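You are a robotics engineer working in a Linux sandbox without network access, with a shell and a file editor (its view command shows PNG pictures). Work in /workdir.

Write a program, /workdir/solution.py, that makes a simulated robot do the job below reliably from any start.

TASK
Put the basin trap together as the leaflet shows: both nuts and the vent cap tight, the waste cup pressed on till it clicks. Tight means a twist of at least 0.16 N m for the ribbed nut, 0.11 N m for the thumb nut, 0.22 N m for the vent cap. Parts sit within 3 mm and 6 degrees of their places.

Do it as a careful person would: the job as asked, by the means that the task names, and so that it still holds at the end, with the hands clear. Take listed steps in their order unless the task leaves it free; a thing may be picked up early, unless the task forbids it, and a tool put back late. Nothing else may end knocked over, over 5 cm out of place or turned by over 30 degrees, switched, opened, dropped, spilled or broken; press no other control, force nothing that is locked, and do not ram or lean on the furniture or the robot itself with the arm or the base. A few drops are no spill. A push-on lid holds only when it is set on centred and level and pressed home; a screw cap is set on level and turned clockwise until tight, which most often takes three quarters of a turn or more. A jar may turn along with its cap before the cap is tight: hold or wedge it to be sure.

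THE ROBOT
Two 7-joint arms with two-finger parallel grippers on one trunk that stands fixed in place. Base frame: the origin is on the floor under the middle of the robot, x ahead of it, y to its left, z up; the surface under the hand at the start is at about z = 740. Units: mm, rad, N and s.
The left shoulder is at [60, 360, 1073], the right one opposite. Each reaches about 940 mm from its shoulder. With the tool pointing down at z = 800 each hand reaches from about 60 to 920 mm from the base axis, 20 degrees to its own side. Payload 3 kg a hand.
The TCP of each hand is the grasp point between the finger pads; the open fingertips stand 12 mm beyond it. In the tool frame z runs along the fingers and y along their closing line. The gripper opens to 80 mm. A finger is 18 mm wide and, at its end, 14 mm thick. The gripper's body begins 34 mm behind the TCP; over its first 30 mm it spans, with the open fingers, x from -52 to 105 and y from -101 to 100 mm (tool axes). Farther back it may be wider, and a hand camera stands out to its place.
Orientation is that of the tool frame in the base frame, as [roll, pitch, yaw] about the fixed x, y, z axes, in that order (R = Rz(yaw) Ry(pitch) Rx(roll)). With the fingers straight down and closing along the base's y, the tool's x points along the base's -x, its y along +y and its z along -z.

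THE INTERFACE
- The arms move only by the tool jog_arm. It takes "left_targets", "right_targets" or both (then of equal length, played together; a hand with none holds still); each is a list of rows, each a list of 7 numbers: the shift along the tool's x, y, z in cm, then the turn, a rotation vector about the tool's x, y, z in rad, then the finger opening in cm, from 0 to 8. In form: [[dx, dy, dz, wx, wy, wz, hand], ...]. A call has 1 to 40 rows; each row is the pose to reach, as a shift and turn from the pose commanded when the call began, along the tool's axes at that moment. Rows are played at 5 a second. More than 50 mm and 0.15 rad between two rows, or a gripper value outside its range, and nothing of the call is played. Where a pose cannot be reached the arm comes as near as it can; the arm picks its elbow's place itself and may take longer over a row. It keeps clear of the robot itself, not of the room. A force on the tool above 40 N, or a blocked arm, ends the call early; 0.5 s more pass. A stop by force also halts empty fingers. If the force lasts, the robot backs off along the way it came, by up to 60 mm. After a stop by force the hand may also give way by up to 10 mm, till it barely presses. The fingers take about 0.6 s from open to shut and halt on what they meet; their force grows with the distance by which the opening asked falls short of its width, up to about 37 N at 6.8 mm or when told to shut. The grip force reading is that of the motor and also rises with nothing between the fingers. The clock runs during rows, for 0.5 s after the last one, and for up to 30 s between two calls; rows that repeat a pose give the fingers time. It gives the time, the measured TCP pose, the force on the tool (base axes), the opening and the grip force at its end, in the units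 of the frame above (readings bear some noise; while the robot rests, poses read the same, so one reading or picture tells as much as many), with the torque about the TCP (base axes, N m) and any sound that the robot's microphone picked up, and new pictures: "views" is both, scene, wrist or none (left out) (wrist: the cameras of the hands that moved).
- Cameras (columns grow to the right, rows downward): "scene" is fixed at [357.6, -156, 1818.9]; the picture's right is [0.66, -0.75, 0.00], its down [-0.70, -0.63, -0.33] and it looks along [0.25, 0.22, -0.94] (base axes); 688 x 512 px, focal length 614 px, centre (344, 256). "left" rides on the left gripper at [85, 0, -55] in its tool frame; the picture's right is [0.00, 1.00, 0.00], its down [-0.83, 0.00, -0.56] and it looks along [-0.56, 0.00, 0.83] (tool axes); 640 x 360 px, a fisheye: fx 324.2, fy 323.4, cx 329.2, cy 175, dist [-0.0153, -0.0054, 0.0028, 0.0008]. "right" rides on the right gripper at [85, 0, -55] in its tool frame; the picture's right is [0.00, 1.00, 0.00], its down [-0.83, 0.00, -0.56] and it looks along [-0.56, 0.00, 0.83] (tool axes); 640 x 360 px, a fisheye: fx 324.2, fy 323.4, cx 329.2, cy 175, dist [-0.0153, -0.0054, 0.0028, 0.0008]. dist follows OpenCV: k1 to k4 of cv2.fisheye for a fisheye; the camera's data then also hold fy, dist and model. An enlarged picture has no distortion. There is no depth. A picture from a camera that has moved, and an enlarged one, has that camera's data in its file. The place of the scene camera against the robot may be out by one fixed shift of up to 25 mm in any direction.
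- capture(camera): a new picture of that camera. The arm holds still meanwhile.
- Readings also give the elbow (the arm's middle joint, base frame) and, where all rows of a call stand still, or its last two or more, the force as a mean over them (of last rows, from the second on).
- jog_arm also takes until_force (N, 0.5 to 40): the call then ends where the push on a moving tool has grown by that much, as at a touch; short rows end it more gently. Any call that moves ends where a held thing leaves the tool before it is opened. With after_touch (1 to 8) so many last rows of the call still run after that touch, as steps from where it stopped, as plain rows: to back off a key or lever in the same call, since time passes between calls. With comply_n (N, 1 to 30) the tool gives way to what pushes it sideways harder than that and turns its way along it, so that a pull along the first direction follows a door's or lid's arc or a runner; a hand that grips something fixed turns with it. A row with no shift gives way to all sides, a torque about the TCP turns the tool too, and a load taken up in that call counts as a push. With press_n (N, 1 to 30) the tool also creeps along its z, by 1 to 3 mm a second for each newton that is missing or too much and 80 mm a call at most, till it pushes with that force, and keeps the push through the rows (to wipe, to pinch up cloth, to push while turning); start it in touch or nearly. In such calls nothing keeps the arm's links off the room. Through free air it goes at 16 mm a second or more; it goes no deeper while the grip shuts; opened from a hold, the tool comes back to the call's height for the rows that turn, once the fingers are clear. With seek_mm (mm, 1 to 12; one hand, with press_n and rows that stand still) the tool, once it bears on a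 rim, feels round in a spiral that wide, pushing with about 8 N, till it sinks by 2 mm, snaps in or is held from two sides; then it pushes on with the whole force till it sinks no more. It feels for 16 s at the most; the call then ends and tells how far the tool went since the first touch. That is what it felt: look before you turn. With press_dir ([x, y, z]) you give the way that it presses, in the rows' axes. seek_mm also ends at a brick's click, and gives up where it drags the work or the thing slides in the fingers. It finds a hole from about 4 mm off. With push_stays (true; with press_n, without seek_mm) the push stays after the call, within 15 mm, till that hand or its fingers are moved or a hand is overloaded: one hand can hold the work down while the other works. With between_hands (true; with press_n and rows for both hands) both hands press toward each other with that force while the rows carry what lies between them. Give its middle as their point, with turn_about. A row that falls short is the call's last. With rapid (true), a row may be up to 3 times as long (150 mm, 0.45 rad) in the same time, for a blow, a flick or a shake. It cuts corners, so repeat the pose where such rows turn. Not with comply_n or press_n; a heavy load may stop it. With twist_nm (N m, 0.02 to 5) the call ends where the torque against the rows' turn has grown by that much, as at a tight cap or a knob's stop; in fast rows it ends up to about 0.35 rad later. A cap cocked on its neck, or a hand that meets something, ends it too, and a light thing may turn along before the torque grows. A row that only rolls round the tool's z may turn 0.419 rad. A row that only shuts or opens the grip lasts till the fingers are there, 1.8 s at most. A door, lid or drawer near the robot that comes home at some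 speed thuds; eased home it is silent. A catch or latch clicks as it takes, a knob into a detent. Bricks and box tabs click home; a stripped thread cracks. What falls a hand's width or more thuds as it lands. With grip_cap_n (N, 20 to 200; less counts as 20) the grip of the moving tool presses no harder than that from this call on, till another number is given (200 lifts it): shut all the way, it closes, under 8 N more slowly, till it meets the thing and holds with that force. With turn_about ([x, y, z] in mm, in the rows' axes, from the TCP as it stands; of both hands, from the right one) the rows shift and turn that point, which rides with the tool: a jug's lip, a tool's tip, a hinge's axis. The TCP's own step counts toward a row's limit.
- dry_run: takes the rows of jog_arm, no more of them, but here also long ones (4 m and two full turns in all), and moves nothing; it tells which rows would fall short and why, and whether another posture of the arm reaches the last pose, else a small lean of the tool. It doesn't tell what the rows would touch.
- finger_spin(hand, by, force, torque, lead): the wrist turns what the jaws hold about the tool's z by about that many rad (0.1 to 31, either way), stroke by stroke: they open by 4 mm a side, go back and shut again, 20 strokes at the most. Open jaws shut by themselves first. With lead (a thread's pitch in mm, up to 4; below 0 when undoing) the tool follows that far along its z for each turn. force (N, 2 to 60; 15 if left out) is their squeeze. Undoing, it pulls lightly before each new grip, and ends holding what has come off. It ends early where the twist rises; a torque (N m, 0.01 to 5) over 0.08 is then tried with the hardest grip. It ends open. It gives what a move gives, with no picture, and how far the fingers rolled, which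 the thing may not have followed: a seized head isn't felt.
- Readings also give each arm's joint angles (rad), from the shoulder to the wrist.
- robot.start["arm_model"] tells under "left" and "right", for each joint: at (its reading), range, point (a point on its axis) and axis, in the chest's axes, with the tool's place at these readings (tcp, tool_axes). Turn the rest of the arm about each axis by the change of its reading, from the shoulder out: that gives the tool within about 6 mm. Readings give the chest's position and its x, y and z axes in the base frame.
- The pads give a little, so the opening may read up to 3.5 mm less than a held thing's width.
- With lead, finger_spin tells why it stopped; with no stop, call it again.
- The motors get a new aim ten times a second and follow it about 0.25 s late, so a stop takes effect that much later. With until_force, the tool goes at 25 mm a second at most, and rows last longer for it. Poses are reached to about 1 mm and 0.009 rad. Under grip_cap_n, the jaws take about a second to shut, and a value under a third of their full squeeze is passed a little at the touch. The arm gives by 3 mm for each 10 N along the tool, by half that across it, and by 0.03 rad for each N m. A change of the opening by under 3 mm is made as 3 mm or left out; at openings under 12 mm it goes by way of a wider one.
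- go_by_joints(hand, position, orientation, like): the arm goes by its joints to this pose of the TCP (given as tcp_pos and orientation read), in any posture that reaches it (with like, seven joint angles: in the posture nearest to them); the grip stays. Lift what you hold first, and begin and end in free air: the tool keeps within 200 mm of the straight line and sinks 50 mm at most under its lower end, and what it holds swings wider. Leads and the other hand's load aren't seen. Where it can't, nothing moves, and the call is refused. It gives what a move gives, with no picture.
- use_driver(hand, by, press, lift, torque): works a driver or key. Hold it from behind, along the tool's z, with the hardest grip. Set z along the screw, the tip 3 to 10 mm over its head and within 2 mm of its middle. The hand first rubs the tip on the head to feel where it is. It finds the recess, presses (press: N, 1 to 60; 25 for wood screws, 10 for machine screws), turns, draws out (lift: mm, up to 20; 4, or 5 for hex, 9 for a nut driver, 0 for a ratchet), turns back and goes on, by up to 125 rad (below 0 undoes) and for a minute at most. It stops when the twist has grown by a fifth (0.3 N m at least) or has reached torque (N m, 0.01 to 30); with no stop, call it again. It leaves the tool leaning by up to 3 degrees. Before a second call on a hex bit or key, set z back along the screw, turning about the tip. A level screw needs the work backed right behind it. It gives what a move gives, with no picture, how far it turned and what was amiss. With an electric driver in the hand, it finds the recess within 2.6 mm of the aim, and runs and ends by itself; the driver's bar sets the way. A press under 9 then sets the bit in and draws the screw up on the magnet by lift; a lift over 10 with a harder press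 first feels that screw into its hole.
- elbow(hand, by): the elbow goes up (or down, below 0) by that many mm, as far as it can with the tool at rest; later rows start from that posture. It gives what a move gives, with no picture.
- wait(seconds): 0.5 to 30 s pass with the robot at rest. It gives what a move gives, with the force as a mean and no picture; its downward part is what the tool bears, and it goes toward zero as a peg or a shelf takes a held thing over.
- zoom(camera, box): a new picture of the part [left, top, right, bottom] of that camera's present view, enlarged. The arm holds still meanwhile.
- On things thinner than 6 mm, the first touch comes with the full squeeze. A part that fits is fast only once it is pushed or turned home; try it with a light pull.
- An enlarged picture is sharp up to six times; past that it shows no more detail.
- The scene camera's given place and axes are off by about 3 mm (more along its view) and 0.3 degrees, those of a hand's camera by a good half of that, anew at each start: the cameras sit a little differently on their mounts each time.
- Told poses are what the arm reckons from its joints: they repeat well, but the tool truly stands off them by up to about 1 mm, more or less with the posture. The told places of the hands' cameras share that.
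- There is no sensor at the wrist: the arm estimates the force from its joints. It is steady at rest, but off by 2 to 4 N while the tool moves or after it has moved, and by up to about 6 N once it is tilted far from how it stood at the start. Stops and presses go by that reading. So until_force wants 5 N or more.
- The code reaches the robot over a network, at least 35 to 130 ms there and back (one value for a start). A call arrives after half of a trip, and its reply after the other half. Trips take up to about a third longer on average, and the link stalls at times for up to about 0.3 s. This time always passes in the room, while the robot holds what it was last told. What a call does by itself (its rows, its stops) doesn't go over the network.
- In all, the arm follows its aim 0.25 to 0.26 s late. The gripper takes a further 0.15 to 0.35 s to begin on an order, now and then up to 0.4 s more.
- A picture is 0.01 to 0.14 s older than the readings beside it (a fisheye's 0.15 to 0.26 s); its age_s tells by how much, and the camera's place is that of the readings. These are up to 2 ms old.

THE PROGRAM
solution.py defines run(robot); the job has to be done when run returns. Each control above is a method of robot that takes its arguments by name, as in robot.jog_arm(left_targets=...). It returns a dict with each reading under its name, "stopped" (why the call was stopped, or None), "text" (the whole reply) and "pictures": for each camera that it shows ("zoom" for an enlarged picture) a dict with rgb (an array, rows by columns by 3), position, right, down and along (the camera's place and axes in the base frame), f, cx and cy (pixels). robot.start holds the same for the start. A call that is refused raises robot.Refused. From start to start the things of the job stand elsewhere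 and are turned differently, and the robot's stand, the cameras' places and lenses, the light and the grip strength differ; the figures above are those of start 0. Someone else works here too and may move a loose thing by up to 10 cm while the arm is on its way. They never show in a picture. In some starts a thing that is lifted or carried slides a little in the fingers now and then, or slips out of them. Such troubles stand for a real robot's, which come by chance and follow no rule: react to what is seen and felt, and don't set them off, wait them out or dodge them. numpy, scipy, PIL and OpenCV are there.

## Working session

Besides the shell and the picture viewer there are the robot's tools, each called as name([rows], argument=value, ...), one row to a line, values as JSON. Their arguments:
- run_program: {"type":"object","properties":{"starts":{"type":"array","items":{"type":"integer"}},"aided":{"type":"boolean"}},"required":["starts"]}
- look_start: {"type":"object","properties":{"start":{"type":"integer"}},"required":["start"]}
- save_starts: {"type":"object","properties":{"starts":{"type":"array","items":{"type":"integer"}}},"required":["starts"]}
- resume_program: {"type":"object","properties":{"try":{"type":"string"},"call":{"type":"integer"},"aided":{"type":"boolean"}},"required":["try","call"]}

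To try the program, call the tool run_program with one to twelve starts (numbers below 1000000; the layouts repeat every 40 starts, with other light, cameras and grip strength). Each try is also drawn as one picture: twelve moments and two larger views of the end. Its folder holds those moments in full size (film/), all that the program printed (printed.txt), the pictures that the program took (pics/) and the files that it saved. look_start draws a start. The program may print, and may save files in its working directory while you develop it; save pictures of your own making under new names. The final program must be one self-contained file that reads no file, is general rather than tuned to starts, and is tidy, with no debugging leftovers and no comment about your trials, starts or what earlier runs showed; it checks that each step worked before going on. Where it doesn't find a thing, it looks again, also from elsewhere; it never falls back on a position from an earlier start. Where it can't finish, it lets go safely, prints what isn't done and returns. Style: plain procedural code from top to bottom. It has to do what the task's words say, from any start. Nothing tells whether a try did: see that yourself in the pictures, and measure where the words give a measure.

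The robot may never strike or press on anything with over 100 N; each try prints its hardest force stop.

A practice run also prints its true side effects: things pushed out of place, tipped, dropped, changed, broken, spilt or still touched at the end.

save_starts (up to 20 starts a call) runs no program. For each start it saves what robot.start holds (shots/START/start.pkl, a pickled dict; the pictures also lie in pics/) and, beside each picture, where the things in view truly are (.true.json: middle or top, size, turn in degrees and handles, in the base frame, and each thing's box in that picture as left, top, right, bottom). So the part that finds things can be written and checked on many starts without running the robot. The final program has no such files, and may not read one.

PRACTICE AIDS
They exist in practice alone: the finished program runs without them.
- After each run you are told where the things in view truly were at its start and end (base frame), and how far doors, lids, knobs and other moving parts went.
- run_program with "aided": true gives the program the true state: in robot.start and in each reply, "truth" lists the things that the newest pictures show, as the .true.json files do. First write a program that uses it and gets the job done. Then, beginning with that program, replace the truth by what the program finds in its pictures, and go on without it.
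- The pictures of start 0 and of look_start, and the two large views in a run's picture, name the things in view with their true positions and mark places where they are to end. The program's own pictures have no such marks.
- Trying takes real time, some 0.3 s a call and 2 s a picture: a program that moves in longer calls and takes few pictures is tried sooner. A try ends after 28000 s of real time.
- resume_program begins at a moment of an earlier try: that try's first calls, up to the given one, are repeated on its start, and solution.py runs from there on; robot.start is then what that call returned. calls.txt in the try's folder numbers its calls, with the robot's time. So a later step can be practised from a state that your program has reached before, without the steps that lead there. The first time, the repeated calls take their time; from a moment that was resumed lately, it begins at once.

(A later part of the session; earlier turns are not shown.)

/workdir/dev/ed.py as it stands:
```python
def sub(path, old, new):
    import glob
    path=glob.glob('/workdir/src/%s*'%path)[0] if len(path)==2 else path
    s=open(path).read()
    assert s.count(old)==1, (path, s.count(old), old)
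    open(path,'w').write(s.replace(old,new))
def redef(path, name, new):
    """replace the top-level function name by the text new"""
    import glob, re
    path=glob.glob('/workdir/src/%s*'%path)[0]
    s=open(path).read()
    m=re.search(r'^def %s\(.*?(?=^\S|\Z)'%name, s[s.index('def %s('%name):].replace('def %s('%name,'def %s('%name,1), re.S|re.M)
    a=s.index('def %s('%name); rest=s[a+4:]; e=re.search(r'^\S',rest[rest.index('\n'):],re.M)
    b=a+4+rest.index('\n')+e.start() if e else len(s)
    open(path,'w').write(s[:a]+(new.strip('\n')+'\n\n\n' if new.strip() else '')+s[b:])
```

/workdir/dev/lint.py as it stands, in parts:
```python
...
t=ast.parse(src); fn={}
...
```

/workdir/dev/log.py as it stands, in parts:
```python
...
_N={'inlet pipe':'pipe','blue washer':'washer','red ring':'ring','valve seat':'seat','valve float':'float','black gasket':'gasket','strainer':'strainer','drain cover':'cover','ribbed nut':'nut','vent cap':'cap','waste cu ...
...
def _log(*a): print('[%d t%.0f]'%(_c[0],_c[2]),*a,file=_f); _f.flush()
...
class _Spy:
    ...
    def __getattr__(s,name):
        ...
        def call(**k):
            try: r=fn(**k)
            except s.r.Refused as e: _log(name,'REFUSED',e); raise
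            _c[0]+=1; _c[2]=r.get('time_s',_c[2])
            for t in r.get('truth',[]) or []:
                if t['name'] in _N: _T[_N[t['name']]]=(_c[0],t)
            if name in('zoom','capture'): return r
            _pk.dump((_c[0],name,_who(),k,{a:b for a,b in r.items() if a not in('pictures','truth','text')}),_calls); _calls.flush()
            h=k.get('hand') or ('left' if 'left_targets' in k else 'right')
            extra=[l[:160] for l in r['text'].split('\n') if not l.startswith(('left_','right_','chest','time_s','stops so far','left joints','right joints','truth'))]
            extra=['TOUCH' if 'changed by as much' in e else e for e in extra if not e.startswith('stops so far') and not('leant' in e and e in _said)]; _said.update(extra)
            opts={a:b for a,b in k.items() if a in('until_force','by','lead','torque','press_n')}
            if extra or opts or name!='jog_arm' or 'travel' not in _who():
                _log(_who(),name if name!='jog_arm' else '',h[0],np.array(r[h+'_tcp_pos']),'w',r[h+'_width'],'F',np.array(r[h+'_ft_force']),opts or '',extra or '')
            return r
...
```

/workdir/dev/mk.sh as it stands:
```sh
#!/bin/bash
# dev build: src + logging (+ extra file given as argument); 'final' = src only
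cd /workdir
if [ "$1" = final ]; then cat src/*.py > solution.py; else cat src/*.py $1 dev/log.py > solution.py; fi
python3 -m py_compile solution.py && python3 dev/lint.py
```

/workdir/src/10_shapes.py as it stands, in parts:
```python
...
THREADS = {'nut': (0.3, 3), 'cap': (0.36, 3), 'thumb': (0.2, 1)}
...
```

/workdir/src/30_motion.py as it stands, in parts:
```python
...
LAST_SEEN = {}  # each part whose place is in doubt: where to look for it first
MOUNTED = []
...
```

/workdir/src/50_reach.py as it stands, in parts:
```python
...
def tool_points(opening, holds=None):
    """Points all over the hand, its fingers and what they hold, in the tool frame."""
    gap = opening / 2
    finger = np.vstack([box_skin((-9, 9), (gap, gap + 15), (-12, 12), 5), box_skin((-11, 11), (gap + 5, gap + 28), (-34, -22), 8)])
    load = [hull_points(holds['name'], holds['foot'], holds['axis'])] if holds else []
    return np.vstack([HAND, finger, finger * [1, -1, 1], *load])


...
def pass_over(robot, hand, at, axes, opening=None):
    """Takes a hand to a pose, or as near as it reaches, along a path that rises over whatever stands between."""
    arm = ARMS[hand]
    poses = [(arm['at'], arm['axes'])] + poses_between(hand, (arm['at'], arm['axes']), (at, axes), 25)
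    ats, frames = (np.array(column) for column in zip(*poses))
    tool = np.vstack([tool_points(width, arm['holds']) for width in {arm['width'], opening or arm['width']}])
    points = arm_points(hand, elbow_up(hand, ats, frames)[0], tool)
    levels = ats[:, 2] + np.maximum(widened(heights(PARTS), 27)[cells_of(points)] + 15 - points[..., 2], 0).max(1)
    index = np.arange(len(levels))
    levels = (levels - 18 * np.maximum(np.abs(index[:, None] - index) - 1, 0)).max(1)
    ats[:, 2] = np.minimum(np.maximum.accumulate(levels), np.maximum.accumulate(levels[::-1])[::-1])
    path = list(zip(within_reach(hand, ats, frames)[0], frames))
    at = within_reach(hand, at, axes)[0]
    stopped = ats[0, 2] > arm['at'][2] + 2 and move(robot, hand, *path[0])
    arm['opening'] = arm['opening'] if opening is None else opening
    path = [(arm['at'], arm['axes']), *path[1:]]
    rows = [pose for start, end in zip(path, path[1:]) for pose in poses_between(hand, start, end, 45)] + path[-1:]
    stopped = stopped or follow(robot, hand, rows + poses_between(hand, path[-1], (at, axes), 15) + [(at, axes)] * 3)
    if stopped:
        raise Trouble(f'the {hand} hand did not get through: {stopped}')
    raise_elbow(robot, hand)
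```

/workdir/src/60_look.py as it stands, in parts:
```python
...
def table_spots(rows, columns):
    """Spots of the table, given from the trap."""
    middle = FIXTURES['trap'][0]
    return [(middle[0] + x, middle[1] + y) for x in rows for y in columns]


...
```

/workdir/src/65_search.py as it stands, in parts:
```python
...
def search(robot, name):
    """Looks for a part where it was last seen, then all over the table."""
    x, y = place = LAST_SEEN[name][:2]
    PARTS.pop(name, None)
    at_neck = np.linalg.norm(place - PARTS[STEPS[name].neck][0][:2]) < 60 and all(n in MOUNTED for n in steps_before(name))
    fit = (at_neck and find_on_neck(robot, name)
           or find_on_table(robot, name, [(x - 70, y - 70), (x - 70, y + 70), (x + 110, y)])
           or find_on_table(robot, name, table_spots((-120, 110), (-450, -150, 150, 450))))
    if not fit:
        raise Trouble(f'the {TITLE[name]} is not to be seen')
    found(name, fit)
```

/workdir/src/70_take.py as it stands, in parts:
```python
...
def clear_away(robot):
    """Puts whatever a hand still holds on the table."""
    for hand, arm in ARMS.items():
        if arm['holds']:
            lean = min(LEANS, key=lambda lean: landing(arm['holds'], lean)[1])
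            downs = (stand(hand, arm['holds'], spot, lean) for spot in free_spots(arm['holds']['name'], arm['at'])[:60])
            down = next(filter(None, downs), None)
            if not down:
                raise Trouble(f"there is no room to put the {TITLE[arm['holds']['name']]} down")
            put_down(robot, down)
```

```bash
cd /workdir; python3 - <<'EOF'
import sys; sys.path.insert(0,'dev')
from ed import *
sub('50','''    """Takes a hand to a pose, or as near as it reaches, along a path that rises over whatever stands between."""''',
'''    """Takes a hand to a pose, or as near as it reaches, along a path that rises over whatever stands between.

    A part is carried no higher than need be."""''')
sub('50','''    tool = np.vstack([tool_points(width, arm['holds'])''','''    if arm['holds']:
        ats[1:-1, 2] = ats[:, 2].min()
    tool = np.vstack([tool_points(width, arm['holds'])''')
sub('50','levels - 18 * np','levels - 36 * np')
sub('65','''    x, y = place = LAST_SEEN[name][:2]
''','''    x, y = place = LAST_SEEN[name][:2]
    shift = np.random.default_rng().uniform(-70, 70, 2)
''')
sub('65','table_spots((-120, 110), (-450, -150, 150, 450))','table_spots(shift[0] + [-120, 110], shift[1] + [-500, -170, 170, 500])')
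sub('65','''then all over the table."""''','''then all over the table, each time from other places."""''')
EOF
dev/mk.sh
```

```text
unused: []
longest line 138
```

run_program(starts=[42,45,46,48,49,51], aided=true)

```text
start 42: the program ran to its end; ended at 1040 s after 351 calls; force stops 0; side effects: none; picture: runs/038_start42/film.png
truly, at the start (base frame, mm): inlet pipe middle [419.0, -5.0, 782.0], turned 52.0 degrees; blue washer middle [548.0, 205.0, 761.0], turned -99.0 degrees; red ring middle [586.0, 442.0, 759.0], turned -99.0 degrees; valve seat middle [636.0, -21.0, 752.0], turned 173.0 degrees; valve float middle [527.0, -193.0, 756.0], turned -159.0 degrees; black gasket middle [560.0, 282.0, 760.0], turned -99.0 degrees; strainer middle [574.0, 366.0, 762.0], turned -99.0 degrees; drain cover middle [471.0, -295.0, 751.0], turned 120.0 degrees; ribbed nut middle [440.0, 393.0, 753.0], turned 91.0 degrees; vent cap middle [483.0, -404.0, 761.0], turned 56.0 degrees; waste cup middle [433.0, 124.0, 774.0], turned 126.0 degrees; thumb nut middle [562.0, -423.0, 746.0], turned 103.0 degrees; ribbed board middle [567.0, 321.0, 748.0], turned -99.0 degrees
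truly, at the end (base frame, mm): inlet pipe middle [540.0, 16.0, 877.0], turned 91.0 degrees; blue washer middle [540.0, 15.0, 869.0], turned -116.0 degrees; red ring middle [540.0, -74.0, 870.0], turned -152.0 degrees; valve seat middle [540.0, -75.0, 883.0], turned 12.0 degrees; black gasket middle [540.0, 16.0, 943.0], turned -127.0 degrees; strainer middle [539.0, 16.0, 951.0], turned -137.0 degrees; drain cover middle [541.0, 15.0, 969.0], turned 149.0 degrees; ribbed nut middle [540.0, 15.0, 864.0], turned 53.0 degrees; vent cap middle [540.0, -75.0, 894.0], turned 95.0 degrees; waste cup middle [540.0, 16.0, 934.0], turned 121.0 degrees; thumb nut middle [540.0, 16.0, 963.0], turned 118.0 degrees
Trouble: the valve seat is not where it should be.
The trap is put together.

start 45: the program ran to its end; ended at 1044 s after 340 calls; force stops 0; side effects: none; picture: runs/038_start45/film.png
truly, at the start (base frame, mm): inlet pipe middle [428.0, 331.0, 782.0], turned -29.0 degrees; blue washer middle [646.0, 294.0, 761.0], turned -103.0 degrees; red ring middle [700.0, 528.0, 759.0], turned -103.0 degrees; valve seat middle [523.0, -215.0, 752.0], turned -81.0 degrees; valve float middle [699.0, 91.0, 756.0], turned -38.0 degrees; black gasket middle [664.0, 370.0, 760.0], turned -103.0 degrees; strainer middle [683.0, 453.0, 762.0], turned -103.0 degrees; drain cover middle [539.0, -64.0, 751.0], turned 60.0 degrees; ribbed nut middle [515.0, 282.0, 753.0], turned -27.0 degrees; vent cap middle [484.0, 126.0, 761.0], turned 84.0 degrees; waste cup middle [641.0, 650.0, 774.0], turned 142.0 degrees; thumb nut middle [617.0, -255.0, 746.0], turned -89.0 degrees; ribbed board middle [673.0, 409.0, 748.0], turned -103.0 degrees
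truly, at the end (base frame, mm): inlet pipe middle [589.0, 165.0, 877.0], turned 22.0 degrees; blue washer middle [590.0, 165.0, 869.0], turned -111.0 degrees; red ring middle [591.0, 75.0, 870.0], turned -149.0 degrees; valve seat middle [590.0, 75.0, 883.0], turned -59.0 degrees; valve float middle [590.0, 76.0, 891.0], turned -96.0 degrees; black gasket middle [590.0, 164.0, 943.0], turned -117.0 degrees; strainer middle [590.0, 164.0, 951.0], turned -133.0 degrees; drain cover middle [590.0, 165.0, 969.0], turned 81.0 degrees; ribbed nut middle [590.0, 165.0, 864.0], turned -44.0 degrees; vent cap middle [590.0, 75.0, 894.0], turned 32.0 degrees; waste cup middle [589.0, 165.0, 934.0], turned 96.0 degrees; thumb nut middle [589.0, 165.0, 963.0], turned -83.0 degrees
Trouble: the black gasket is not where it should be.
Trouble: the thumb nut is not where it should be.
The trap is put together.

start 46: the program ran to its end; ended at 1084 s after 348 calls; force stops 0; side effects: none; picture: runs/038_start46/film.png
truly, at the start (base frame, mm): inlet pipe middle [502.0, 172.0, 782.0], turned 30.0 degrees; blue washer middle [709.0, 171.0, 761.0], turned -99.0 degrees; red ring middle [748.0, 408.0, 759.0], turned -99.0 degrees; valve seat middle [793.0, -298.0, 752.0], turned 85.0 degrees; valve float middle [593.0, -209.0, 756.0], turned 88.0 degrees; black gasket middle [722.0, 248.0, 760.0], turned -99.0 degrees; strainer middle [735.0, 332.0, 762.0], turned -99.0 degrees; drain cover middle [779.0, -95.0, 751.0], turned -153.0 degrees; ribbed nut middle [574.0, 251.0, 753.0], turned 45.0 degrees; vent cap middle [609.0, -139.0, 761.0], turned 1.0 degrees; waste cup middle [593.0, 445.0, 774.0], turned -40.0 degrees; thumb nut middle [461.0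, -71.0, 746.0], turned -75.0 degrees; ribbed board middle [728.0, 288.0, 748.0], turned -99.0 degrees; leaflet middle [945.0, -35.0, 873.0], turned -86.0 degrees
truly, at the end (base frame, mm): inlet pipe middle [640.0, 66.0, 877.0], turned 89.0 degrees; blue washer middle [640.0, 65.0, 869.0], turned -113.0 degrees; red ring middle [640.0, -25.0, 870.0], turned -138.0 degrees; valve seat middle [640.0, -26.0, 883.0], turned 111.0 degrees; valve float middle [640.0, -26.0, 891.0], turned 102.0 degrees; black gasket middle [641.0, 65.0, 943.0], turned -111.0 degrees; strainer middle [641.0, 65.0, 952.0], turned -124.0 degrees; drain cover middle [641.0, 66.0, 969.0], turned -100.0 degrees; ribbed nut middle [640.0, 65.0, 864.0], turned 37.0 degrees; vent cap middle [640.0, -25.0, 894.0], turned -30.0 degrees; waste cup middle [640.0, 66.0, 934.0], turned -77.0 degrees; thumb nut middle [640.0, 66.0, 963.0], turned -52.0 degrees
Trouble: the blue washer is not where it should be.
The trap is put together.

start 48: the program ran to its end; ended at 1041 s after 334 calls; force stops 0; side effects: none; picture: runs/038_start48/film.png
truly, at the start (base frame, mm): inlet pipe middle [588.0, 406.0, 782.0], turned 39.0 degrees; blue washer middle [716.0, 156.0, 761.0], turned -108.0 degrees; red ring middle [791.0, 384.0, 759.0], turned -108.0 degrees; valve seat middle [826.0, -232.0, 752.0], turned -39.0 degrees; valve float middle [836.0, -118.0, 756.0], turned 28.0 degrees; black gasket middle [740.0, 230.0, 760.0], turned -108.0 degrees; strainer middle [767.0, 311.0, 762.0], turned -108.0 degrees; drain cover middle [667.0, -409.0, 751.0], turned 4.0 degrees; ribbed nut middle [620.0, 167.0, 753.0], turned 85.0 degrees; vent cap middle [646.0, -269.0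, 761.0], turned -11.0 degrees; waste cup middle [851.0, 483.0, 774.0], turned 49.0 degrees; thumb nut middle [612.0, -175.0, 746.0], turned 123.0 degrees; ribbed board middle [753.0, 268.0, 748.0], turned -108.0 degrees
truly, at the end (base frame, mm): inlet pipe middle [690.0, 15.0, 877.0], turned 8.0 degrees; blue washer middle [690.0, 15.0, 869.0], turned -125.0 degrees; red ring middle [690.0, -74.0, 870.0], turned -142.0 degrees; valve seat middle [689.0, -75.0, 883.0], turned -63.0 degrees; valve float middle [689.0, -75.0, 891.0], turned -3.0 degrees; black gasket middle [691.0, 15.0, 943.0], turned -129.0 degrees; strainer middle [691.0, 15.0, 951.0], turned -127.0 degrees; drain cover middle [691.0, 15.0, 969.0], turned 41.0 degrees; ribbed nut middle [690.0, 15.0, 864.0], turned 76.0 degrees; vent cap middle [690.0, -75.0, 893.0], turned -122.0 degrees; waste cup middle [690.0, 15.0, 934.0], turned -17.0 degrees; thumb nut middle [690.0, 15.0, 963.0], turned 121.0 degrees
The trap is put together.

start 49: the program ran to its end; ended at 1066 s after 348 calls; force stops 0; side effects: none; picture: runs/038_start49/film.png
truly, at the start (base frame, mm): inlet pipe middle [671.0, -2.0, 782.0], turned -32.0 degrees; blue washer middle [583.0, 202.0, 761.0], turned -78.0 degrees; red ring middle [534.0, 437.0, 759.0], turned -78.0 degrees; valve seat middle [532.0, -196.0, 752.0], turned -150.0 degrees; valve float middle [402.0, -266.0, 756.0], turned -1.0 degrees; black gasket middle [567.0, 278.0, 760.0], turned -78.0 degrees; strainer middle [550.0, 361.0, 762.0], turned -78.0 degrees; drain cover middle [366.0, -85.0, 751.0], turned 127.0 degrees; ribbed nut middle [770.0, 146.0, 753.0], turned 158.0 degrees; vent cap middle [447.0, -401.0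, 761.0], turned -129.0 degrees; waste cup middle [400.0, 152.0, 774.0], turned 175.0 degrees; thumb nut middle [588.0, -215.0, 746.0], turned -39.0 degrees; ribbed board middle [559.0, 317.0, 748.0], turned -78.0 degrees
truly, at the end (base frame, mm): inlet pipe middle [540.0, 15.0, 877.0], turned -145.0 degrees; blue washer middle [540.0, 15.0, 869.0], turned -88.0 degrees; red ring middle [541.0, -75.0, 870.0], turned -131.0 degrees; valve float middle [540.0, -74.0, 891.0], turned 18.0 degrees; black gasket middle [541.0, 15.0, 943.0], turned -109.0 degrees; strainer middle [540.0, 15.0, 951.0], turned -114.0 degrees; drain cover middle [541.0, 15.0, 969.0], turned 148.0 degrees; ribbed nut middle [540.0, 15.0, 864.0], turned 137.0 degrees; vent cap middle [540.0, -75.0, 893.0], turned -92.0 degrees; waste cup middle [540.0, 15.0, 934.0], turned 170.0 degrees; thumb nut middle [540.0, 15.0, 963.0], turned -65.0 degrees; ribbed board middle [559.0, 317.0, 748.0], turned -78.0 degrees
Trouble: the black gasket is not where it should be.
The trap is put together.

start 51: the program ran to its end; ended at 1053 s after 344 calls; force stops 0; side effects: none; picture: runs/038_start51/film.png
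truly, at the start (base frame, mm): inlet pipe middle [477.0, 97.0, 782.0], turned 162.0 degrees; blue washer middle [642.0, 287.0, 761.0], turned -81.0 degrees; red ring middle [606.0, 524.0, 759.0], turned -81.0 degrees; valve seat middle [586.0, -154.0, 752.0], turned -58.0 degrees; valve float middle [475.0, -352.0, 756.0], turned -26.0 degrees; black gasket middle [630.0, 364.0, 760.0], turned -81.0 degrees; strainer middle [617.0, 448.0, 762.0], turned -81.0 degrees; drain cover middle [420.0, -106.0, 751.0], turned -7.0 degrees; ribbed nut middle [817.0, 461.0, 753.0], turned 84.0 degrees; vent cap middle [538.0, -76.0, 761.0], turned -173.0 degrees; waste cup middle [469.0, 467.0, 774.0], turned -5.0 degrees; thumb nut middle [526.0, -230.0, 746.0], turned 77.0 degrees; ribbed board middle [624.0, 404.0, 748.0], turned -81.0 degrees; leaflet middle [837.0, -59.0, 873.0], turned -92.0 degrees
truly, at the end (base frame, mm): inlet pipe middle [590.0, 115.0, 877.0], turned 160.0 degrees; blue washer middle [590.0, 115.0, 869.0], turned -105.0 degrees; red ring middle [591.0, 25.0, 870.0], turned -140.0 degrees; black gasket middle [591.0, 115.0, 943.0], turned -109.0 degrees; strainer middle [590.0, 115.0, 951.0], turned -118.0 degrees; drain cover middle [589.0, 116.0, 969.0], turned 20.0 degrees; ribbed nut middle [590.0, 115.0, 864.0], turned 51.0 degrees; vent cap middle [590.0, 25.0, 894.0], turned -91.0 degrees; waste cup middle [590.0, 115.0, 934.0], turned -49.0 degrees; thumb nut middle [590.0, 115.0, 963.0], turned 96.0 degrees
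Trouble: the blue washer is not where it should be.
The trap is put together.
```

```bash
cd /workdir; for s in 42 45 46 49 51; do echo "=== $s"; grep -B9 -A14 "TROUBLE in mount" runs/038_start$s/log.txt | cut -c1-215; done
```

```text
=== 42
[161 t413] set_on<mount  l [559.4 -72.9 899.2] w 5.5 F [-0.3 -0.3 -0.8] {'until_force': 6} ['TOUCH']
[162 t414] set_on<mount  l [560.  -72.6 898.7] w 5.5 F [-0.2 -0.3 -1.3]  
[163 t416] let_go<set_on  l [560.  -72.7 898.6] w 16.5 F [-0.2 -0.3 -1.3]  
[164 t418] let_go<set_on  l [561.  -72.5 933.6] w 16.5 F [-0.1  1.4 -2.5]  
[164 t418] == in_place left ring
[166 t420]   FIT 27 in_place ring [539.81 -74.21 867.56] d(tool) [ 0.2  0.7 -0.6] tilt [0.1 0.1] up 0 share 0.98 sup 52 col 0.91  true [540.0, -74.0, 870.0] tilt 0
[166 t420]   -> True
[166 t420] == mount seat
[168 t424]   FIT 28 aim_at seat [ 383.73 -103.86  744.98] d(tool) [-4.4 -5.9 -5. ] tilt [0.1 0. ] up 0 share 0.01 sup -105 col 0.01  true [420.0, -11.0, 752.0] tilt 0
[168 t424] !! TROUBLE in mount the valve seat is not where it should be
[168 t424] == mount seat
[168 t424] == search seat
[172 t438] raise_elbow<travel elbow r [ 341.4 -171.5 1099.7] w 79.6 F [0.3 1.1 0.4] {'by': 200} ['right hand out of reach, approached as far as the arm can: row 1']
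[177 t444]   -> seat[419, -8, 740]0.76 float[420, -190, 740]0.92 cap[482, -402, 740]0.92 cup[431, 126, 740]0.86 gasket[560, 284, 757]0.47 strainer[574, 370, 757]0.84 thumb[562, -422, 740]0.82 cover[469, -292, 740]0.
[180 t456]   FIT 29 examine seat [418.83 -10.15 740.6 ] d(tool) [ 0.1 -0.2 -0.6] tilt [0.1 0.3] up 0 share 0.99 sup 65 col 0.94  true [420.0, -11.0, 752.0] tilt 0
[180 t456]   FIT 30 examine seat [419.13 -10.34 740.36] d(tool) [-0.3 -0.2 -0.4] tilt [0.5 0.3] up 0 share 0.98 sup 65 col 0.94  true [420.0, -11.0, 752.0] tilt 0
[180 t456]   FIT 31 examine seat [420.98   1.2  749.77] d(tool) [ 3.  -3.6  1.3] tilt [-18.  -50.2] up 69 share 0.33 sup -33 col 0.88  true [420.0, -11.0, 752.0] tilt 0
[180 t456]   FIT 32 examine seat [432.35  -8.16 748.83] d(tool) [-4.6 -3.7  2.3] tilt [ 37.5 -35.1] up 64 share 0.50 sup -30 col 0.92  true [420.0, -11.0, 752.0] tilt 0
[180 t456]   FIT 33 examine seat [424.55 -15.68 759.99] d(tool) [-7.8 -5.3  3. ] tilt [-0.1 -0.3] up 180 share 0.41 sup -29 col 0.93  true [420.0, -11.0, 752.0] tilt 0
[180 t456]   FIT 34 examine seat [426.49  -7.11 760.24] d(tool) [-4.6  2.9  2.8] tilt [ -7.9 -23.2] up 155 share 0.58 sup -14 col 0.94  true [420.0, -11.0, 752.0] tilt 0
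[180 t456]   FIT 35 examine seat [414.34 -20.48 758.87] d(tool) [-2.  -3.4 -1.1] tilt [-9.4 48.6] up 120 share 0.40 sup -31 col 0.93  true [420.0, -11.0, 752.0] tilt 0
[180 t456]   FIT 36 examine seat [414.97 -20.16 757.87] d(tool) [-6.6 -3.6 -0.1] tilt [-15.9  44.5] up 124 share 0.44 sup -29 col 0.97  true [420.0, -11.0, 752.0] tilt 0
[180 t456]   -> (array([418.83, -10.15, 740.  ]), array([0., 0., 1.]))
[182 t461]   FIT 37 aim_at seat [418.8   -9.75 740.48] d(tool) [ 0.3  0.3 -0.5] tilt [-0.2 -0.2] up 0 share 0.99 sup 66 col 0.96  true [420.0, -11.0, 752.0] tilt 0
=== 45
[233 t642]   FIT 43 check_load gasket [ 590.22  165.9  1007.45] d(tool) [1.1 0.1 0.4] tilt [-0.   0.3] up 0 share 0.98 sup 58 col 0.74  true [590.0, 165.0, 1011.0] tilt 0
[234 t642]   FIT 44 set_on cup [590.17 165.23 900.38] d(tool) [ 0.4  0.5 -0.3] tilt [0. 0.] up 0 share 0.87 sup 48 col 0.90  true [590.0, 164.0, 934.0] tilt 0
[235 t644] set_on<mount  l [613.  174.2 985.5] w 7.8 F [ 0.5 -0.3  0.7]  
[236 t647] set_on<mount  l [612.5 174.7 957.5] w 7.8 F [0.4 2.3 3.5] {'until_force': 6} 
[237 t649] let_go<set_on  l [615.4 175.5 957.8] w 15.4 F [1.4 2.3 5.2]  
[238 t650] let_go<set_on  l [613.9 175.5 990.1] w 15.7 F [ 0.6 -1.  -0.4]  
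[238 t650] == in_place left gasket
[241 t653]   FIT 45 in_place gasket [591.7  166.34 942.3 ] d(tool) [-0.4  2.  -3. ] tilt [-0.6  5.4] up 5 share 0.92 sup 58 col 0.86  true [592.0, 166.0, 945.0] tilt 5
[241 t653]   -> False
[241 t653] !! TROUBLE in mount the black gasket is not where it should be
[241 t653] == mount gasket
[241 t653] == search gasket
[244 t657]   FIT 46 examine gasket [591.96 167.36 944.71] d(tool) [ 0.5  2.7 -5.4] tilt [ 0.1 -0.1] up 0 share 0.56 sup -10 col 0.79  true [592.0, 166.0, 945.0] tilt 5
[244 t657]   FIT 47 examine gasket [591.94 166.13 942.21] d(tool) [-0.7  2.2 -2.9] tilt [-0.   5.2] up 5 share 0.90 sup 59 col 0.88  true [592.0, 166.0, 945.0] tilt 5
[244 t657]   FIT 48 examine gasket [592.02 167.66 944.95] d(tool) [0.7 2.9 2.3] tilt [ 0.1 -0.1] up 0 share 0.62 sup -3 col 0.79  true [592.0, 166.0, 945.0] tilt 5
[244 t657]   FIT 49 examine gasket [591.93 166.14 942.24] d(tool) [-0.7  2.2  5.1] tilt [-0.   5.2] up 5 share 0.87 sup 67 col 0.88  true [592.0, 166.0, 945.0] tilt 5
[244 t657]   FIT 50 examine gasket [591.94 166.1  942.18] d(tool) [-0.3  1.4 -4.2] tilt [-0.   5.2] up 5 share 0.88 sup 54 col 0.87  true [592.0, 166.0, 945.0] tilt 5
[244 t657]   FIT 51 examine gasket [591.94 166.12 942.2 ] d(tool) [-1.   1.3 -4.2] tilt [-0.   5.2] up 5 share 0.89 sup 54 col 0.88  true [592.0, 166.0, 945.0] tilt 5
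[244 t657]   FIT 52 examine gasket [591.95 166.11 942.18] d(tool) [-1.5  1.8 -4.2] tilt [0.  5.2] up 5 share 0.89 sup 57 col 0.88  true [592.0, 166.0, 945.0] tilt 5
[244 t657]   FIT 53 examine gasket [591.94 166.14 942.22] d(tool) [-1.5  2.5 -4.2] tilt [-0.   5.1] up 5 share 0.89 sup 56 col 0.88  true [592.0, 166.0, 945.0] tilt 5
[244 t657]   FIT 54 examine gasket [592.14 167.06 940.08] d(tool) [-0.3  3.5 -2.1] tilt [-2.8 -6.4] up 7 share 0.42 sup -37 col 0.84  true [592.0, 166.0, 945.0] tilt 5
[244 t657]   FIT 55 examine gasket [591.94 166.13 942.22] d(tool) [-0.3  3.  -4.2] tilt [-0.   5.2] up 5 share 0.91 sup 58 col 0.88  true [592.0, 166.0, 945.0] tilt 5
[244 t657]   FIT 56 examine gasket [593.47 165.42 938.39] d(tool) [-1.2  3.6 -0.4] tilt [-4.3 -1.8] up 5 share 0.52 sup -11 col 0.89  true [592.0, 166.0, 945.0] tilt 5
[244 t657]   FIT 57 examine gasket [591.94 166.11 942.19] d(tool) [ 0.1  1.8 -4.2] tilt [-0.   5.2] up 5 share 0.89 sup 55 col 0.87  true [592.0, 166.0, 945.0] tilt 5
--
[265 t705] set_on<mount  l [590.9 165.3 987.4] w 14.8 F [ 0.9  0.7 -0.5]  
[266 t707] set_on<mount  l [591.  165.6 962.2] w 14.8 F [-1.8  1.7  4.1] {'until_force': 6} 
[267 t709] let_go<set_on  l [590.9 165.9 961.7] w 27.8 F [-0.6  0.5  1.2]  
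[268 t710] let_go<set_on  l [590.6 165.5 996.9] w 27.8 F [0.  0.8 0. ]  
[268 t710] == in_place left strainer
[271 t713]   FIT 62 in_place strainer [591.23 165.58 945.75] d(tool) [-0.9  1.3 -0.3] tilt [0.4 0.1] up 0 share 0.91 sup 58 col 0.79  true [591.0, 165.0, 952.0] tilt 0
[271 t713]   -> True
[271 t713] == mount thumb
[275 t725]   FIT 63 aim_at thumb [ 616.27 -265.48  732.44] d(tool) [ 7.7 -5.5  7.6] tilt [-0.1 -0.2] up 0 share 0.03 sup -70 col 0.00  true [598.0, -171.0, 746.0] tilt 0
[275 t725] !! TROUBLE in mount the thumb nut is not where it should be
[275 t725] == mount thumb
[275 t725] == search thumb
[282 t737]   -> thumb[598, -169, 740]0.79 cover[539, -63, 740]0.83
[284 t743]   FIT 64 examine thumb [ 597.4  -169.92  739.39] d(tool) [1.1 0.1 0.6] tilt [-0.3 -0.2] up 0 share 0.97 sup 44 col 0.84  true [598.0, -171.0, 746.0] tilt 0
[284 t743]   FIT 65 examine thumb [ 597.33 -170.14  739.58] d(tool) [1.3 0.1 0.4] tilt [-0.7 -0. ] up 0 share 0.96 sup 43 col 0.84  true [598.0, -171.0, 746.0] tilt 0
[284 t743]   FIT 66 examine thumb [ 597.39 -169.94  751.82] d(tool) [ 0.7 -0.8  0.6] tilt [0.3 0.2] up 180 share 0.97 sup 43 col 0.86  true [598.0, -171.0, 746.0] tilt 0
[284 t743]   FIT 67 examine thumb [ 597.32 -170.07  752.03] d(tool) [ 0.8 -0.7  0.4] tilt [ 0.7 -0.1] up 179 share 0.96 sup 42 col 0.85  true [598.0, -171.0, 746.0] tilt 0
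[284 t743]   FIT 68 examine thumb [ 599.52 -167.12  746.74] d(tool) [-0.7  0.2  5.6] tilt [56.   8.1] up 81 share 0.56 sup -10 col 0.89  true [598.0, -171.0, 746.0] tilt 0
[284 t743]   FIT 69 examine thumb [ 591.89 -172.48  739.01] d(tool) [-2.8 -2.2 13.4] tilt [-39.  -32.8] up 63 share 0.62 sup 1 col 0.87  true [598.0, -171.0, 746.0] tilt 0
[284 t743]   -> (array([ 597.4 , -169.92,  740.  ]), array([0., 0., 1.]))
[286 t746]   FIT 70 aim_at thumb [ 597.08 -169.73  739.38] d(tool) [-0.   0.4  0.6] tilt [-0.1  0.4] up 0 share 0.90 sup 38 col 0.86  true [598.0, -171.0, 746.0] tilt 0
[287 t748] take<fetch  r [ 597.8 -171.9  770.8] w 38.6 F [0.4 1.6 0.7]  
[288 t750] take<fetch  r [ 597.7 -171.7  754.6] w 38.6 F [0.7 1.  2. ] {'until_force': 8} 
[289 t751] take<fetch  r [ 597.7 -171.7  754.7] w 24.1 F [0.9 1.3 2. ]  
=== 46
[109 t253] set_on<mount  l [653.2  69.6 936.5] w 5.2 F [-1.1 -1.8  0.3]  
[110 t254] set_on<mount  l [654.2  70.4 936.9] w 5.2 F [-1.6 -1.1 -0.2]  
[111 t255] set_on<mount  l [655.   70.  932.5] w 5.2 F [-1.5 -0.8  2.2] {'until_force': 6} 
[112 t256] set_on<mount  l [655.2  70.4 932. ] w 5.2 F [-1.2 -0.8  2.2]  
[113 t258] let_go<set_on  l [655.4  70.5 931.5] w 18.1 F [-1.1 -1.   0.1]  
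[114 t260] let_go<set_on  l [655.3  70.5 966.6] w 18.1 F [-0.2 -2.5 -3.3]  
[114 t260] == in_place left washer
[116 t262]   FIT 19 in_place washer [638.58  63.8  867.39] d(tool) [-0.5 -1.2 -2.4] tilt [2.2 8. ] up 8 share 0.92 sup 44 col 0.88  true [639.0, 65.0, 872.0] tilt 8
[116 t262]   -> False
[116 t262] !! TROUBLE in mount the blue washer is not where it should be
[116 t262] == mount washer
[116 t262] == search washer
[119 t266]   FIT 20 examine washer [639.07  63.77 866.51] d(tool) [-0.7 -0.7 -1.5] tilt [-0.2 -0.2] up 0 share 0.91 sup 24 col 0.93  true [639.0, 65.0, 872.0] tilt 8
[119 t266]   FIT 21 examine washer [638.47  63.82 867.78] d(tool) [-0.5 -1.3 -2.8] tilt [2.1 7.5] up 8 share 0.72 sup 21 col 0.92  true [639.0, 65.0, 872.0] tilt 8
[119 t266]   FIT 22 examine washer [639.07  63.82 866.65] d(tool) [-0.6 -0.7  6.4] tilt [-0.2 -0.2] up 0 share 0.91 sup 24 col 0.93  true [639.0, 65.0, 872.0] tilt 8
[119 t266]   FIT 23 examine washer [638.47  63.83 867.79] d(tool) [-0.5 -1.3  5.2] tilt [2.1 7.5] up 8 share 0.71 sup 20 col 0.92  true [639.0, 65.0, 872.0] tilt 8
[119 t266]   FIT 24 examine washer [638.87  65.93 871.65] d(tool) [ 1.4 -0.2  9.3] tilt [-0.2 -0.2] up 0 share 0.78 sup 11 col 0.84  true [639.0, 65.0, 872.0] tilt 8
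[119 t266]   FIT 25 examine washer [637.7   64.78 870.79] d(tool) [ 0.7 -1.7 10.2] tilt [ 2.3 10.4] up 11 share 0.65 sup 13 col 0.75  true [639.0, 65.0, 872.0] tilt 8
[119 t266]   FIT 26 examine washer [638.72  68.95 878.81] d(tool) [ 4.4  0.6 10.2] tilt [-0.2 -0.2] up 0 share 0.61 sup 1 col 0.72  true [639.0, 65.0, 872.0] tilt 8
[119 t266]   FIT 27 examine washer [636.56  68.16 880.78] d(tool) [ 4.3 -1.7  8.2] tilt [ 4.4 13.8] up 15 share 0.62 sup 2 col 0.64  true [639.0, 65.0, 872.0] tilt 8
[119 t266]   FIT 28 examine washer [638.41  65.11 886.78] d(tool) [ 0.8 -0.9 10.2] tilt [-0.2 -0.2] up 0 share 0.61 sup -12 col 0.38  true [639.0, 65.0, 872.0] tilt 8
[119 t266]   FIT 29 examine washer [638.79  69.22 889.79] d(tool) [4.6 0.7 7.2] tilt [20.9 -0.2] up 22 share 0.62 sup 2 col 0.68  true [639.0, 65.0, 872.0] tilt 8
[119 t266]   FIT 30 examine washer [638.03  68.   893.19] d(tool) [ 3.7 -0.4 11.8] tilt [-0.2 -0.2] up 0 share 0.47 sup -30 col 0.34  true [639.0, 65.0, 872.0] tilt 8
[119 t266]   FIT 31 examine washer [641.1   61.37 898.24] d(tool) [-3.6  0.5  6.8] tilt [ 25.5 -11.8] up 30 share 0.41 sup -36 col 0.22  true [639.0, 65.0, 872.0] tilt 8
=== 49
[251 t698]   FIT 44 check_load gasket [ 538.61   12.17 1006.09] d(tool) [-0.1 -0.9 -0.2] tilt [ 0.2 -0.4] up 1 share 0.99 sup 66 col 0.74  true [539.0, 13.0, 1010.0] tilt 1
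[252 t698]   FIT 45 set_on cup [539.65  14.29 900.53] d(tool) [ 0.3  0.  -0.4] tilt [0.2 0.2] up 0 share 0.90 sup 58 col 0.89  true [540.0, 15.0, 934.0] tilt 0
[253 t700] set_on<mount  l [563.6  17.  983.9] w 7.9 F [0.4 2.4 0.6]  
[254 t703] set_on<mount  l [564.7  16.9 957.8] w 7.9 F [0.3 1.5 5.1] {'until_force': 6} 
[255 t705] let_go<set_on  l [567.2  17.8 957.7] w 15.8 F [1.  1.9 5.1]  
[256 t706] let_go<set_on  l [566.4  17.4 989.8] w 15.8 F [ 0.6  1.6 -1.1]  
[256 t706] == in_place left gasket
[259 t709]   FIT 46 in_place gasket [540.87  14.33 942.29] d(tool) [-1.   1.7 -3. ] tilt [-2.8  4.7] up 5 share 0.96 sup 67 col 0.87  true [542.0, 14.0, 945.0] tilt 5
[259 t709]   -> False
[259 t709] !! TROUBLE in mount the black gasket is not where it should be
[259 t709] == mount gasket
[259 t709] == search gasket
[262 t712]   FIT 47 examine gasket [540.53   9.58 937.13] d(tool) [-5.6  0.6  2.2] tilt [-0.1 -0.2] up 0 share 0.54 sup -20 col 0.90  true [542.0, 14.0, 945.0] tilt 5
[262 t712]   FIT 48 examine gasket [540.84  14.3  942.09] d(tool) [-1.   1.6 -2.8] tilt [-3.   4.1] up 5 share 0.96 sup 71 col 0.88  true [542.0, 14.0, 945.0] tilt 5
[262 t712]   FIT 49 examine gasket [539.48  17.12 944.18] d(tool) [2.  0.8 3.1] tilt [-0.1 -0.2] up 0 share 0.54 sup -22 col 0.70  true [542.0, 14.0, 945.0] tilt 5
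[262 t712]   FIT 50 examine gasket [540.84  14.3  942.11] d(tool) [-1.   1.7  5.2] tilt [-3.   4.2] up 5 share 0.94 sup 82 col 0.88  true [542.0, 14.0, 945.0] tilt 5
[262 t712]   FIT 51 examine gasket [540.85  14.3  942.1 ] d(tool) [-0.9  0.8 -4.1] tilt [-3.   4.1] up 5 share 0.96 sup 68 col 0.88  true [542.0, 14.0, 945.0] tilt 5
[262 t712]   FIT 52 examine gasket [540.85  14.3  942.1 ] d(tool) [-1.5  0.9 -4.1] tilt [-3.   4.1] up 5 share 0.95 sup 68 col 0.88  true [542.0, 14.0, 945.0] tilt 5
[262 t712]   FIT 53 examine gasket [540.75  14.04 940.15] d(tool) [-2.1  1.4 -2.2] tilt [4.9 3.9] up 6 share 0.44 sup -37 col 0.75  true [542.0, 14.0, 945.0] tilt 5
[262 t712]   FIT 54 examine gasket [540.84  14.32 942.12] d(tool) [-1.7  2.2 -4.1] tilt [-3.   4.1] up 5 share 0.96 sup 69 col 0.88  true [542.0, 14.0, 945.0] tilt 5
[262 t712]   FIT 55 examine gasket [543.65  10.89 933.86] d(tool) [-5.   4.8  4.1] tilt [-5.3 -5.3] up 7 share 0.54 sup -11 col 0.91  true [542.0, 14.0, 945.0] tilt 5
[262 t712]   FIT 56 examine gasket [540.84  14.31 942.11] d(tool) [-0.5  2.3 -4.1] tilt [-3.   4.2] up 5 share 0.97 sup 71 col 0.88  true [542.0, 14.0, 945.0] tilt 5
[262 t712]   FIT 57 examine gasket [540.84  14.32 942.12] d(tool) [-0.1  1.8 -4.1] tilt [-3.   4.1] up 5 share 0.97 sup 70 col 0.88  true [542.0, 14.0, 945.0] tilt 5
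[262 t712]   FIT 58 examine gasket [540.84  14.3  942.1 ] d(tool) [-0.3  1.1 -4.1] tilt [-3.   4.1] up 5 share 0.95 sup 68 col 0.88  true [542.0, 14.0, 945.0] tilt 5
=== 51
[97 t223] set_on<mount  l [602.5 120.2 940.4] w 4.7 F [ 0.6 -0.8 -0.1]  
[98 t224] set_on<mount  l [604.7 121.7 939.5] w 4.7 F [-1.  -1.3 -0.1]  
[99 t225] set_on<mount  l [604.1 121.3 935.7] w 4.7 F [-1.1 -1.8  0.8] {'until_force': 6} 
[100 t226] set_on<mount  l [605.  121.8 934.7] w 4.7 F [-0.8  1.9 -0.1]  
[101 t228] let_go<set_on  l [604.9 122.1 934.8] w 17.7 F [-0.8  0.3 -1. ]  
[102 t230] let_go<set_on  l [604.8 121.5 970.2] w 17.7 F [-1.4  1.2 -1.1]  
[102 t230] == in_place left washer
[104 t233]   FIT 18 in_place washer [588.09 118.29 859.75] d(tool) [ 3.2 -0.   5.2] tilt [-8.5  0.1] up 8 share 0.73 sup 8 col 0.02  true [589.0, 115.0, 916.0] tilt 15
[104 t233]   -> False
[104 t233] !! TROUBLE in mount the blue washer is not where it should be
[104 t233] == mount washer
[104 t233] == search washer
[107 t236]   FIT 19 examine washer [587.88 117.51 862.29] d(tool) [ 2.5 -0.5  2.7] tilt [-0.1 -0.1] up 0 share 0.52 sup -6 col 0.01  true [589.0, 115.0, 916.0] tilt 15
[107 t236]   FIT 20 examine washer [591.2  110.59 856.14] d(tool) [-5.1  0.2  8.9] tilt [20.7 -3.5] up 22 share 0.72 sup 9 col 0.00  true [589.0, 115.0, 916.0] tilt 15
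[107 t236]   FIT 21 examine washer [586.9  118.42 866.17] d(tool) [ 3.7 -1.1  6.8] tilt [-0.1 -0.1] up 0 share 0.47 sup -16 col 0.01  true [589.0, 115.0, 916.0] tilt 15
[107 t236]   FIT 22 examine washer [586.99 120.32 863.91] d(tool) [ 5.5 -0.3  9.1] tilt [-12.2  -3.7] up 13 share 0.57 sup -5 col 0.03  true [589.0, 115.0, 916.0] tilt 15
[107 t236]   FIT 23 examine washer [586.62 118.56 868.47] d(tool) [ 4.  -1.3 12.5] tilt [-0.1 -0.1] up 0 share 0.43 sup -22 col 0.01  true [589.0, 115.0, 916.0] tilt 15
[107 t236]   FIT 24 examine washer [593.9  102.43 884.83] d(tool) [-13.7  -0.1  -3.8] tilt [24.6 -5.4] up 26 share 0.53 sup -17 col 0.45  true [589.0, 115.0, 916.0] tilt 15
[107 t236]   FIT 25 examine washer [589.94 103.02 892.34] d(tool) [-11.8  -3.6  -3.3] tilt [-0.1 -0.1] up 0 share 0.48 sup -16 col 0.56  true [589.0, 115.0, 916.0] tilt 15
[107 t236]   FIT 26 examine washer [590.   107.06 897.64] d(tool) [-8.  -2.1 -8.6] tilt [-2.1 -6.5] up 7 share 0.61 sup 2 col 0.80  true [589.0, 115.0, 916.0] tilt 15
[107 t236]   FIT 27 examine washer [589.72 105.95 896.41] d(tool) [-9.  -2.8  0.6] tilt [-0.1 -0.1] up 0 share 0.53 sup -13 col 0.88  true [589.0, 115.0, 916.0] tilt 15
[107 t236]   FIT 28 examine washer [591.67 113.1  907.17] d(tool) [ -2.9   1.5 -10.2] tilt [ -1.1 -17.7] up 18 share 0.75 sup 20 col 0.97  true [589.0, 115.0, 916.0] tilt 15
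[107 t236]   FIT 29 examine washer [593.6  107.76 903.73] d(tool) [-8.6  1.5  1.3] tilt [-0.1 -0.1] up 0 share 0.52 sup -18 col 0.69  true [589.0, 115.0, 916.0] tilt 15
[107 t236]   FIT 30 examine washer [589.55 115.23 911.07] d(tool) [-0.2  0.3 -6.1] tilt [ -1.5 -14.4] up 15 share 0.96 sup 48 col 0.96  true [589.0, 115.0, 916.0] tilt 15
```

```bash
cd /workdir; grep -ho "heard: [a-z, ]*" runs/03[78]*/log.txt | sort | uniq -c; python3 - <<'EOF'
s=open('dev/log.py').read()
s=s.replace("""                if t['name'] in _N: _T[_N[t['name']]]=(_c[0],t)""","""                if t['name'] in _N:
                    n=_N[t['name']]; old=_T.get(n); _T[n]=(_c[0],t)
                    if old and n in MOUNTED and n in THREADS and t['yaw']!=old[1]['yaw']: _log('YAW',n,old[1]['yaw'],'->',t['yaw'])""")
open('dev/log.py','w').write(s)
EOF
dev/mk.sh
```

```text
      8 heard: snap
      2 heard: thud
unused: []
longest line 138
```

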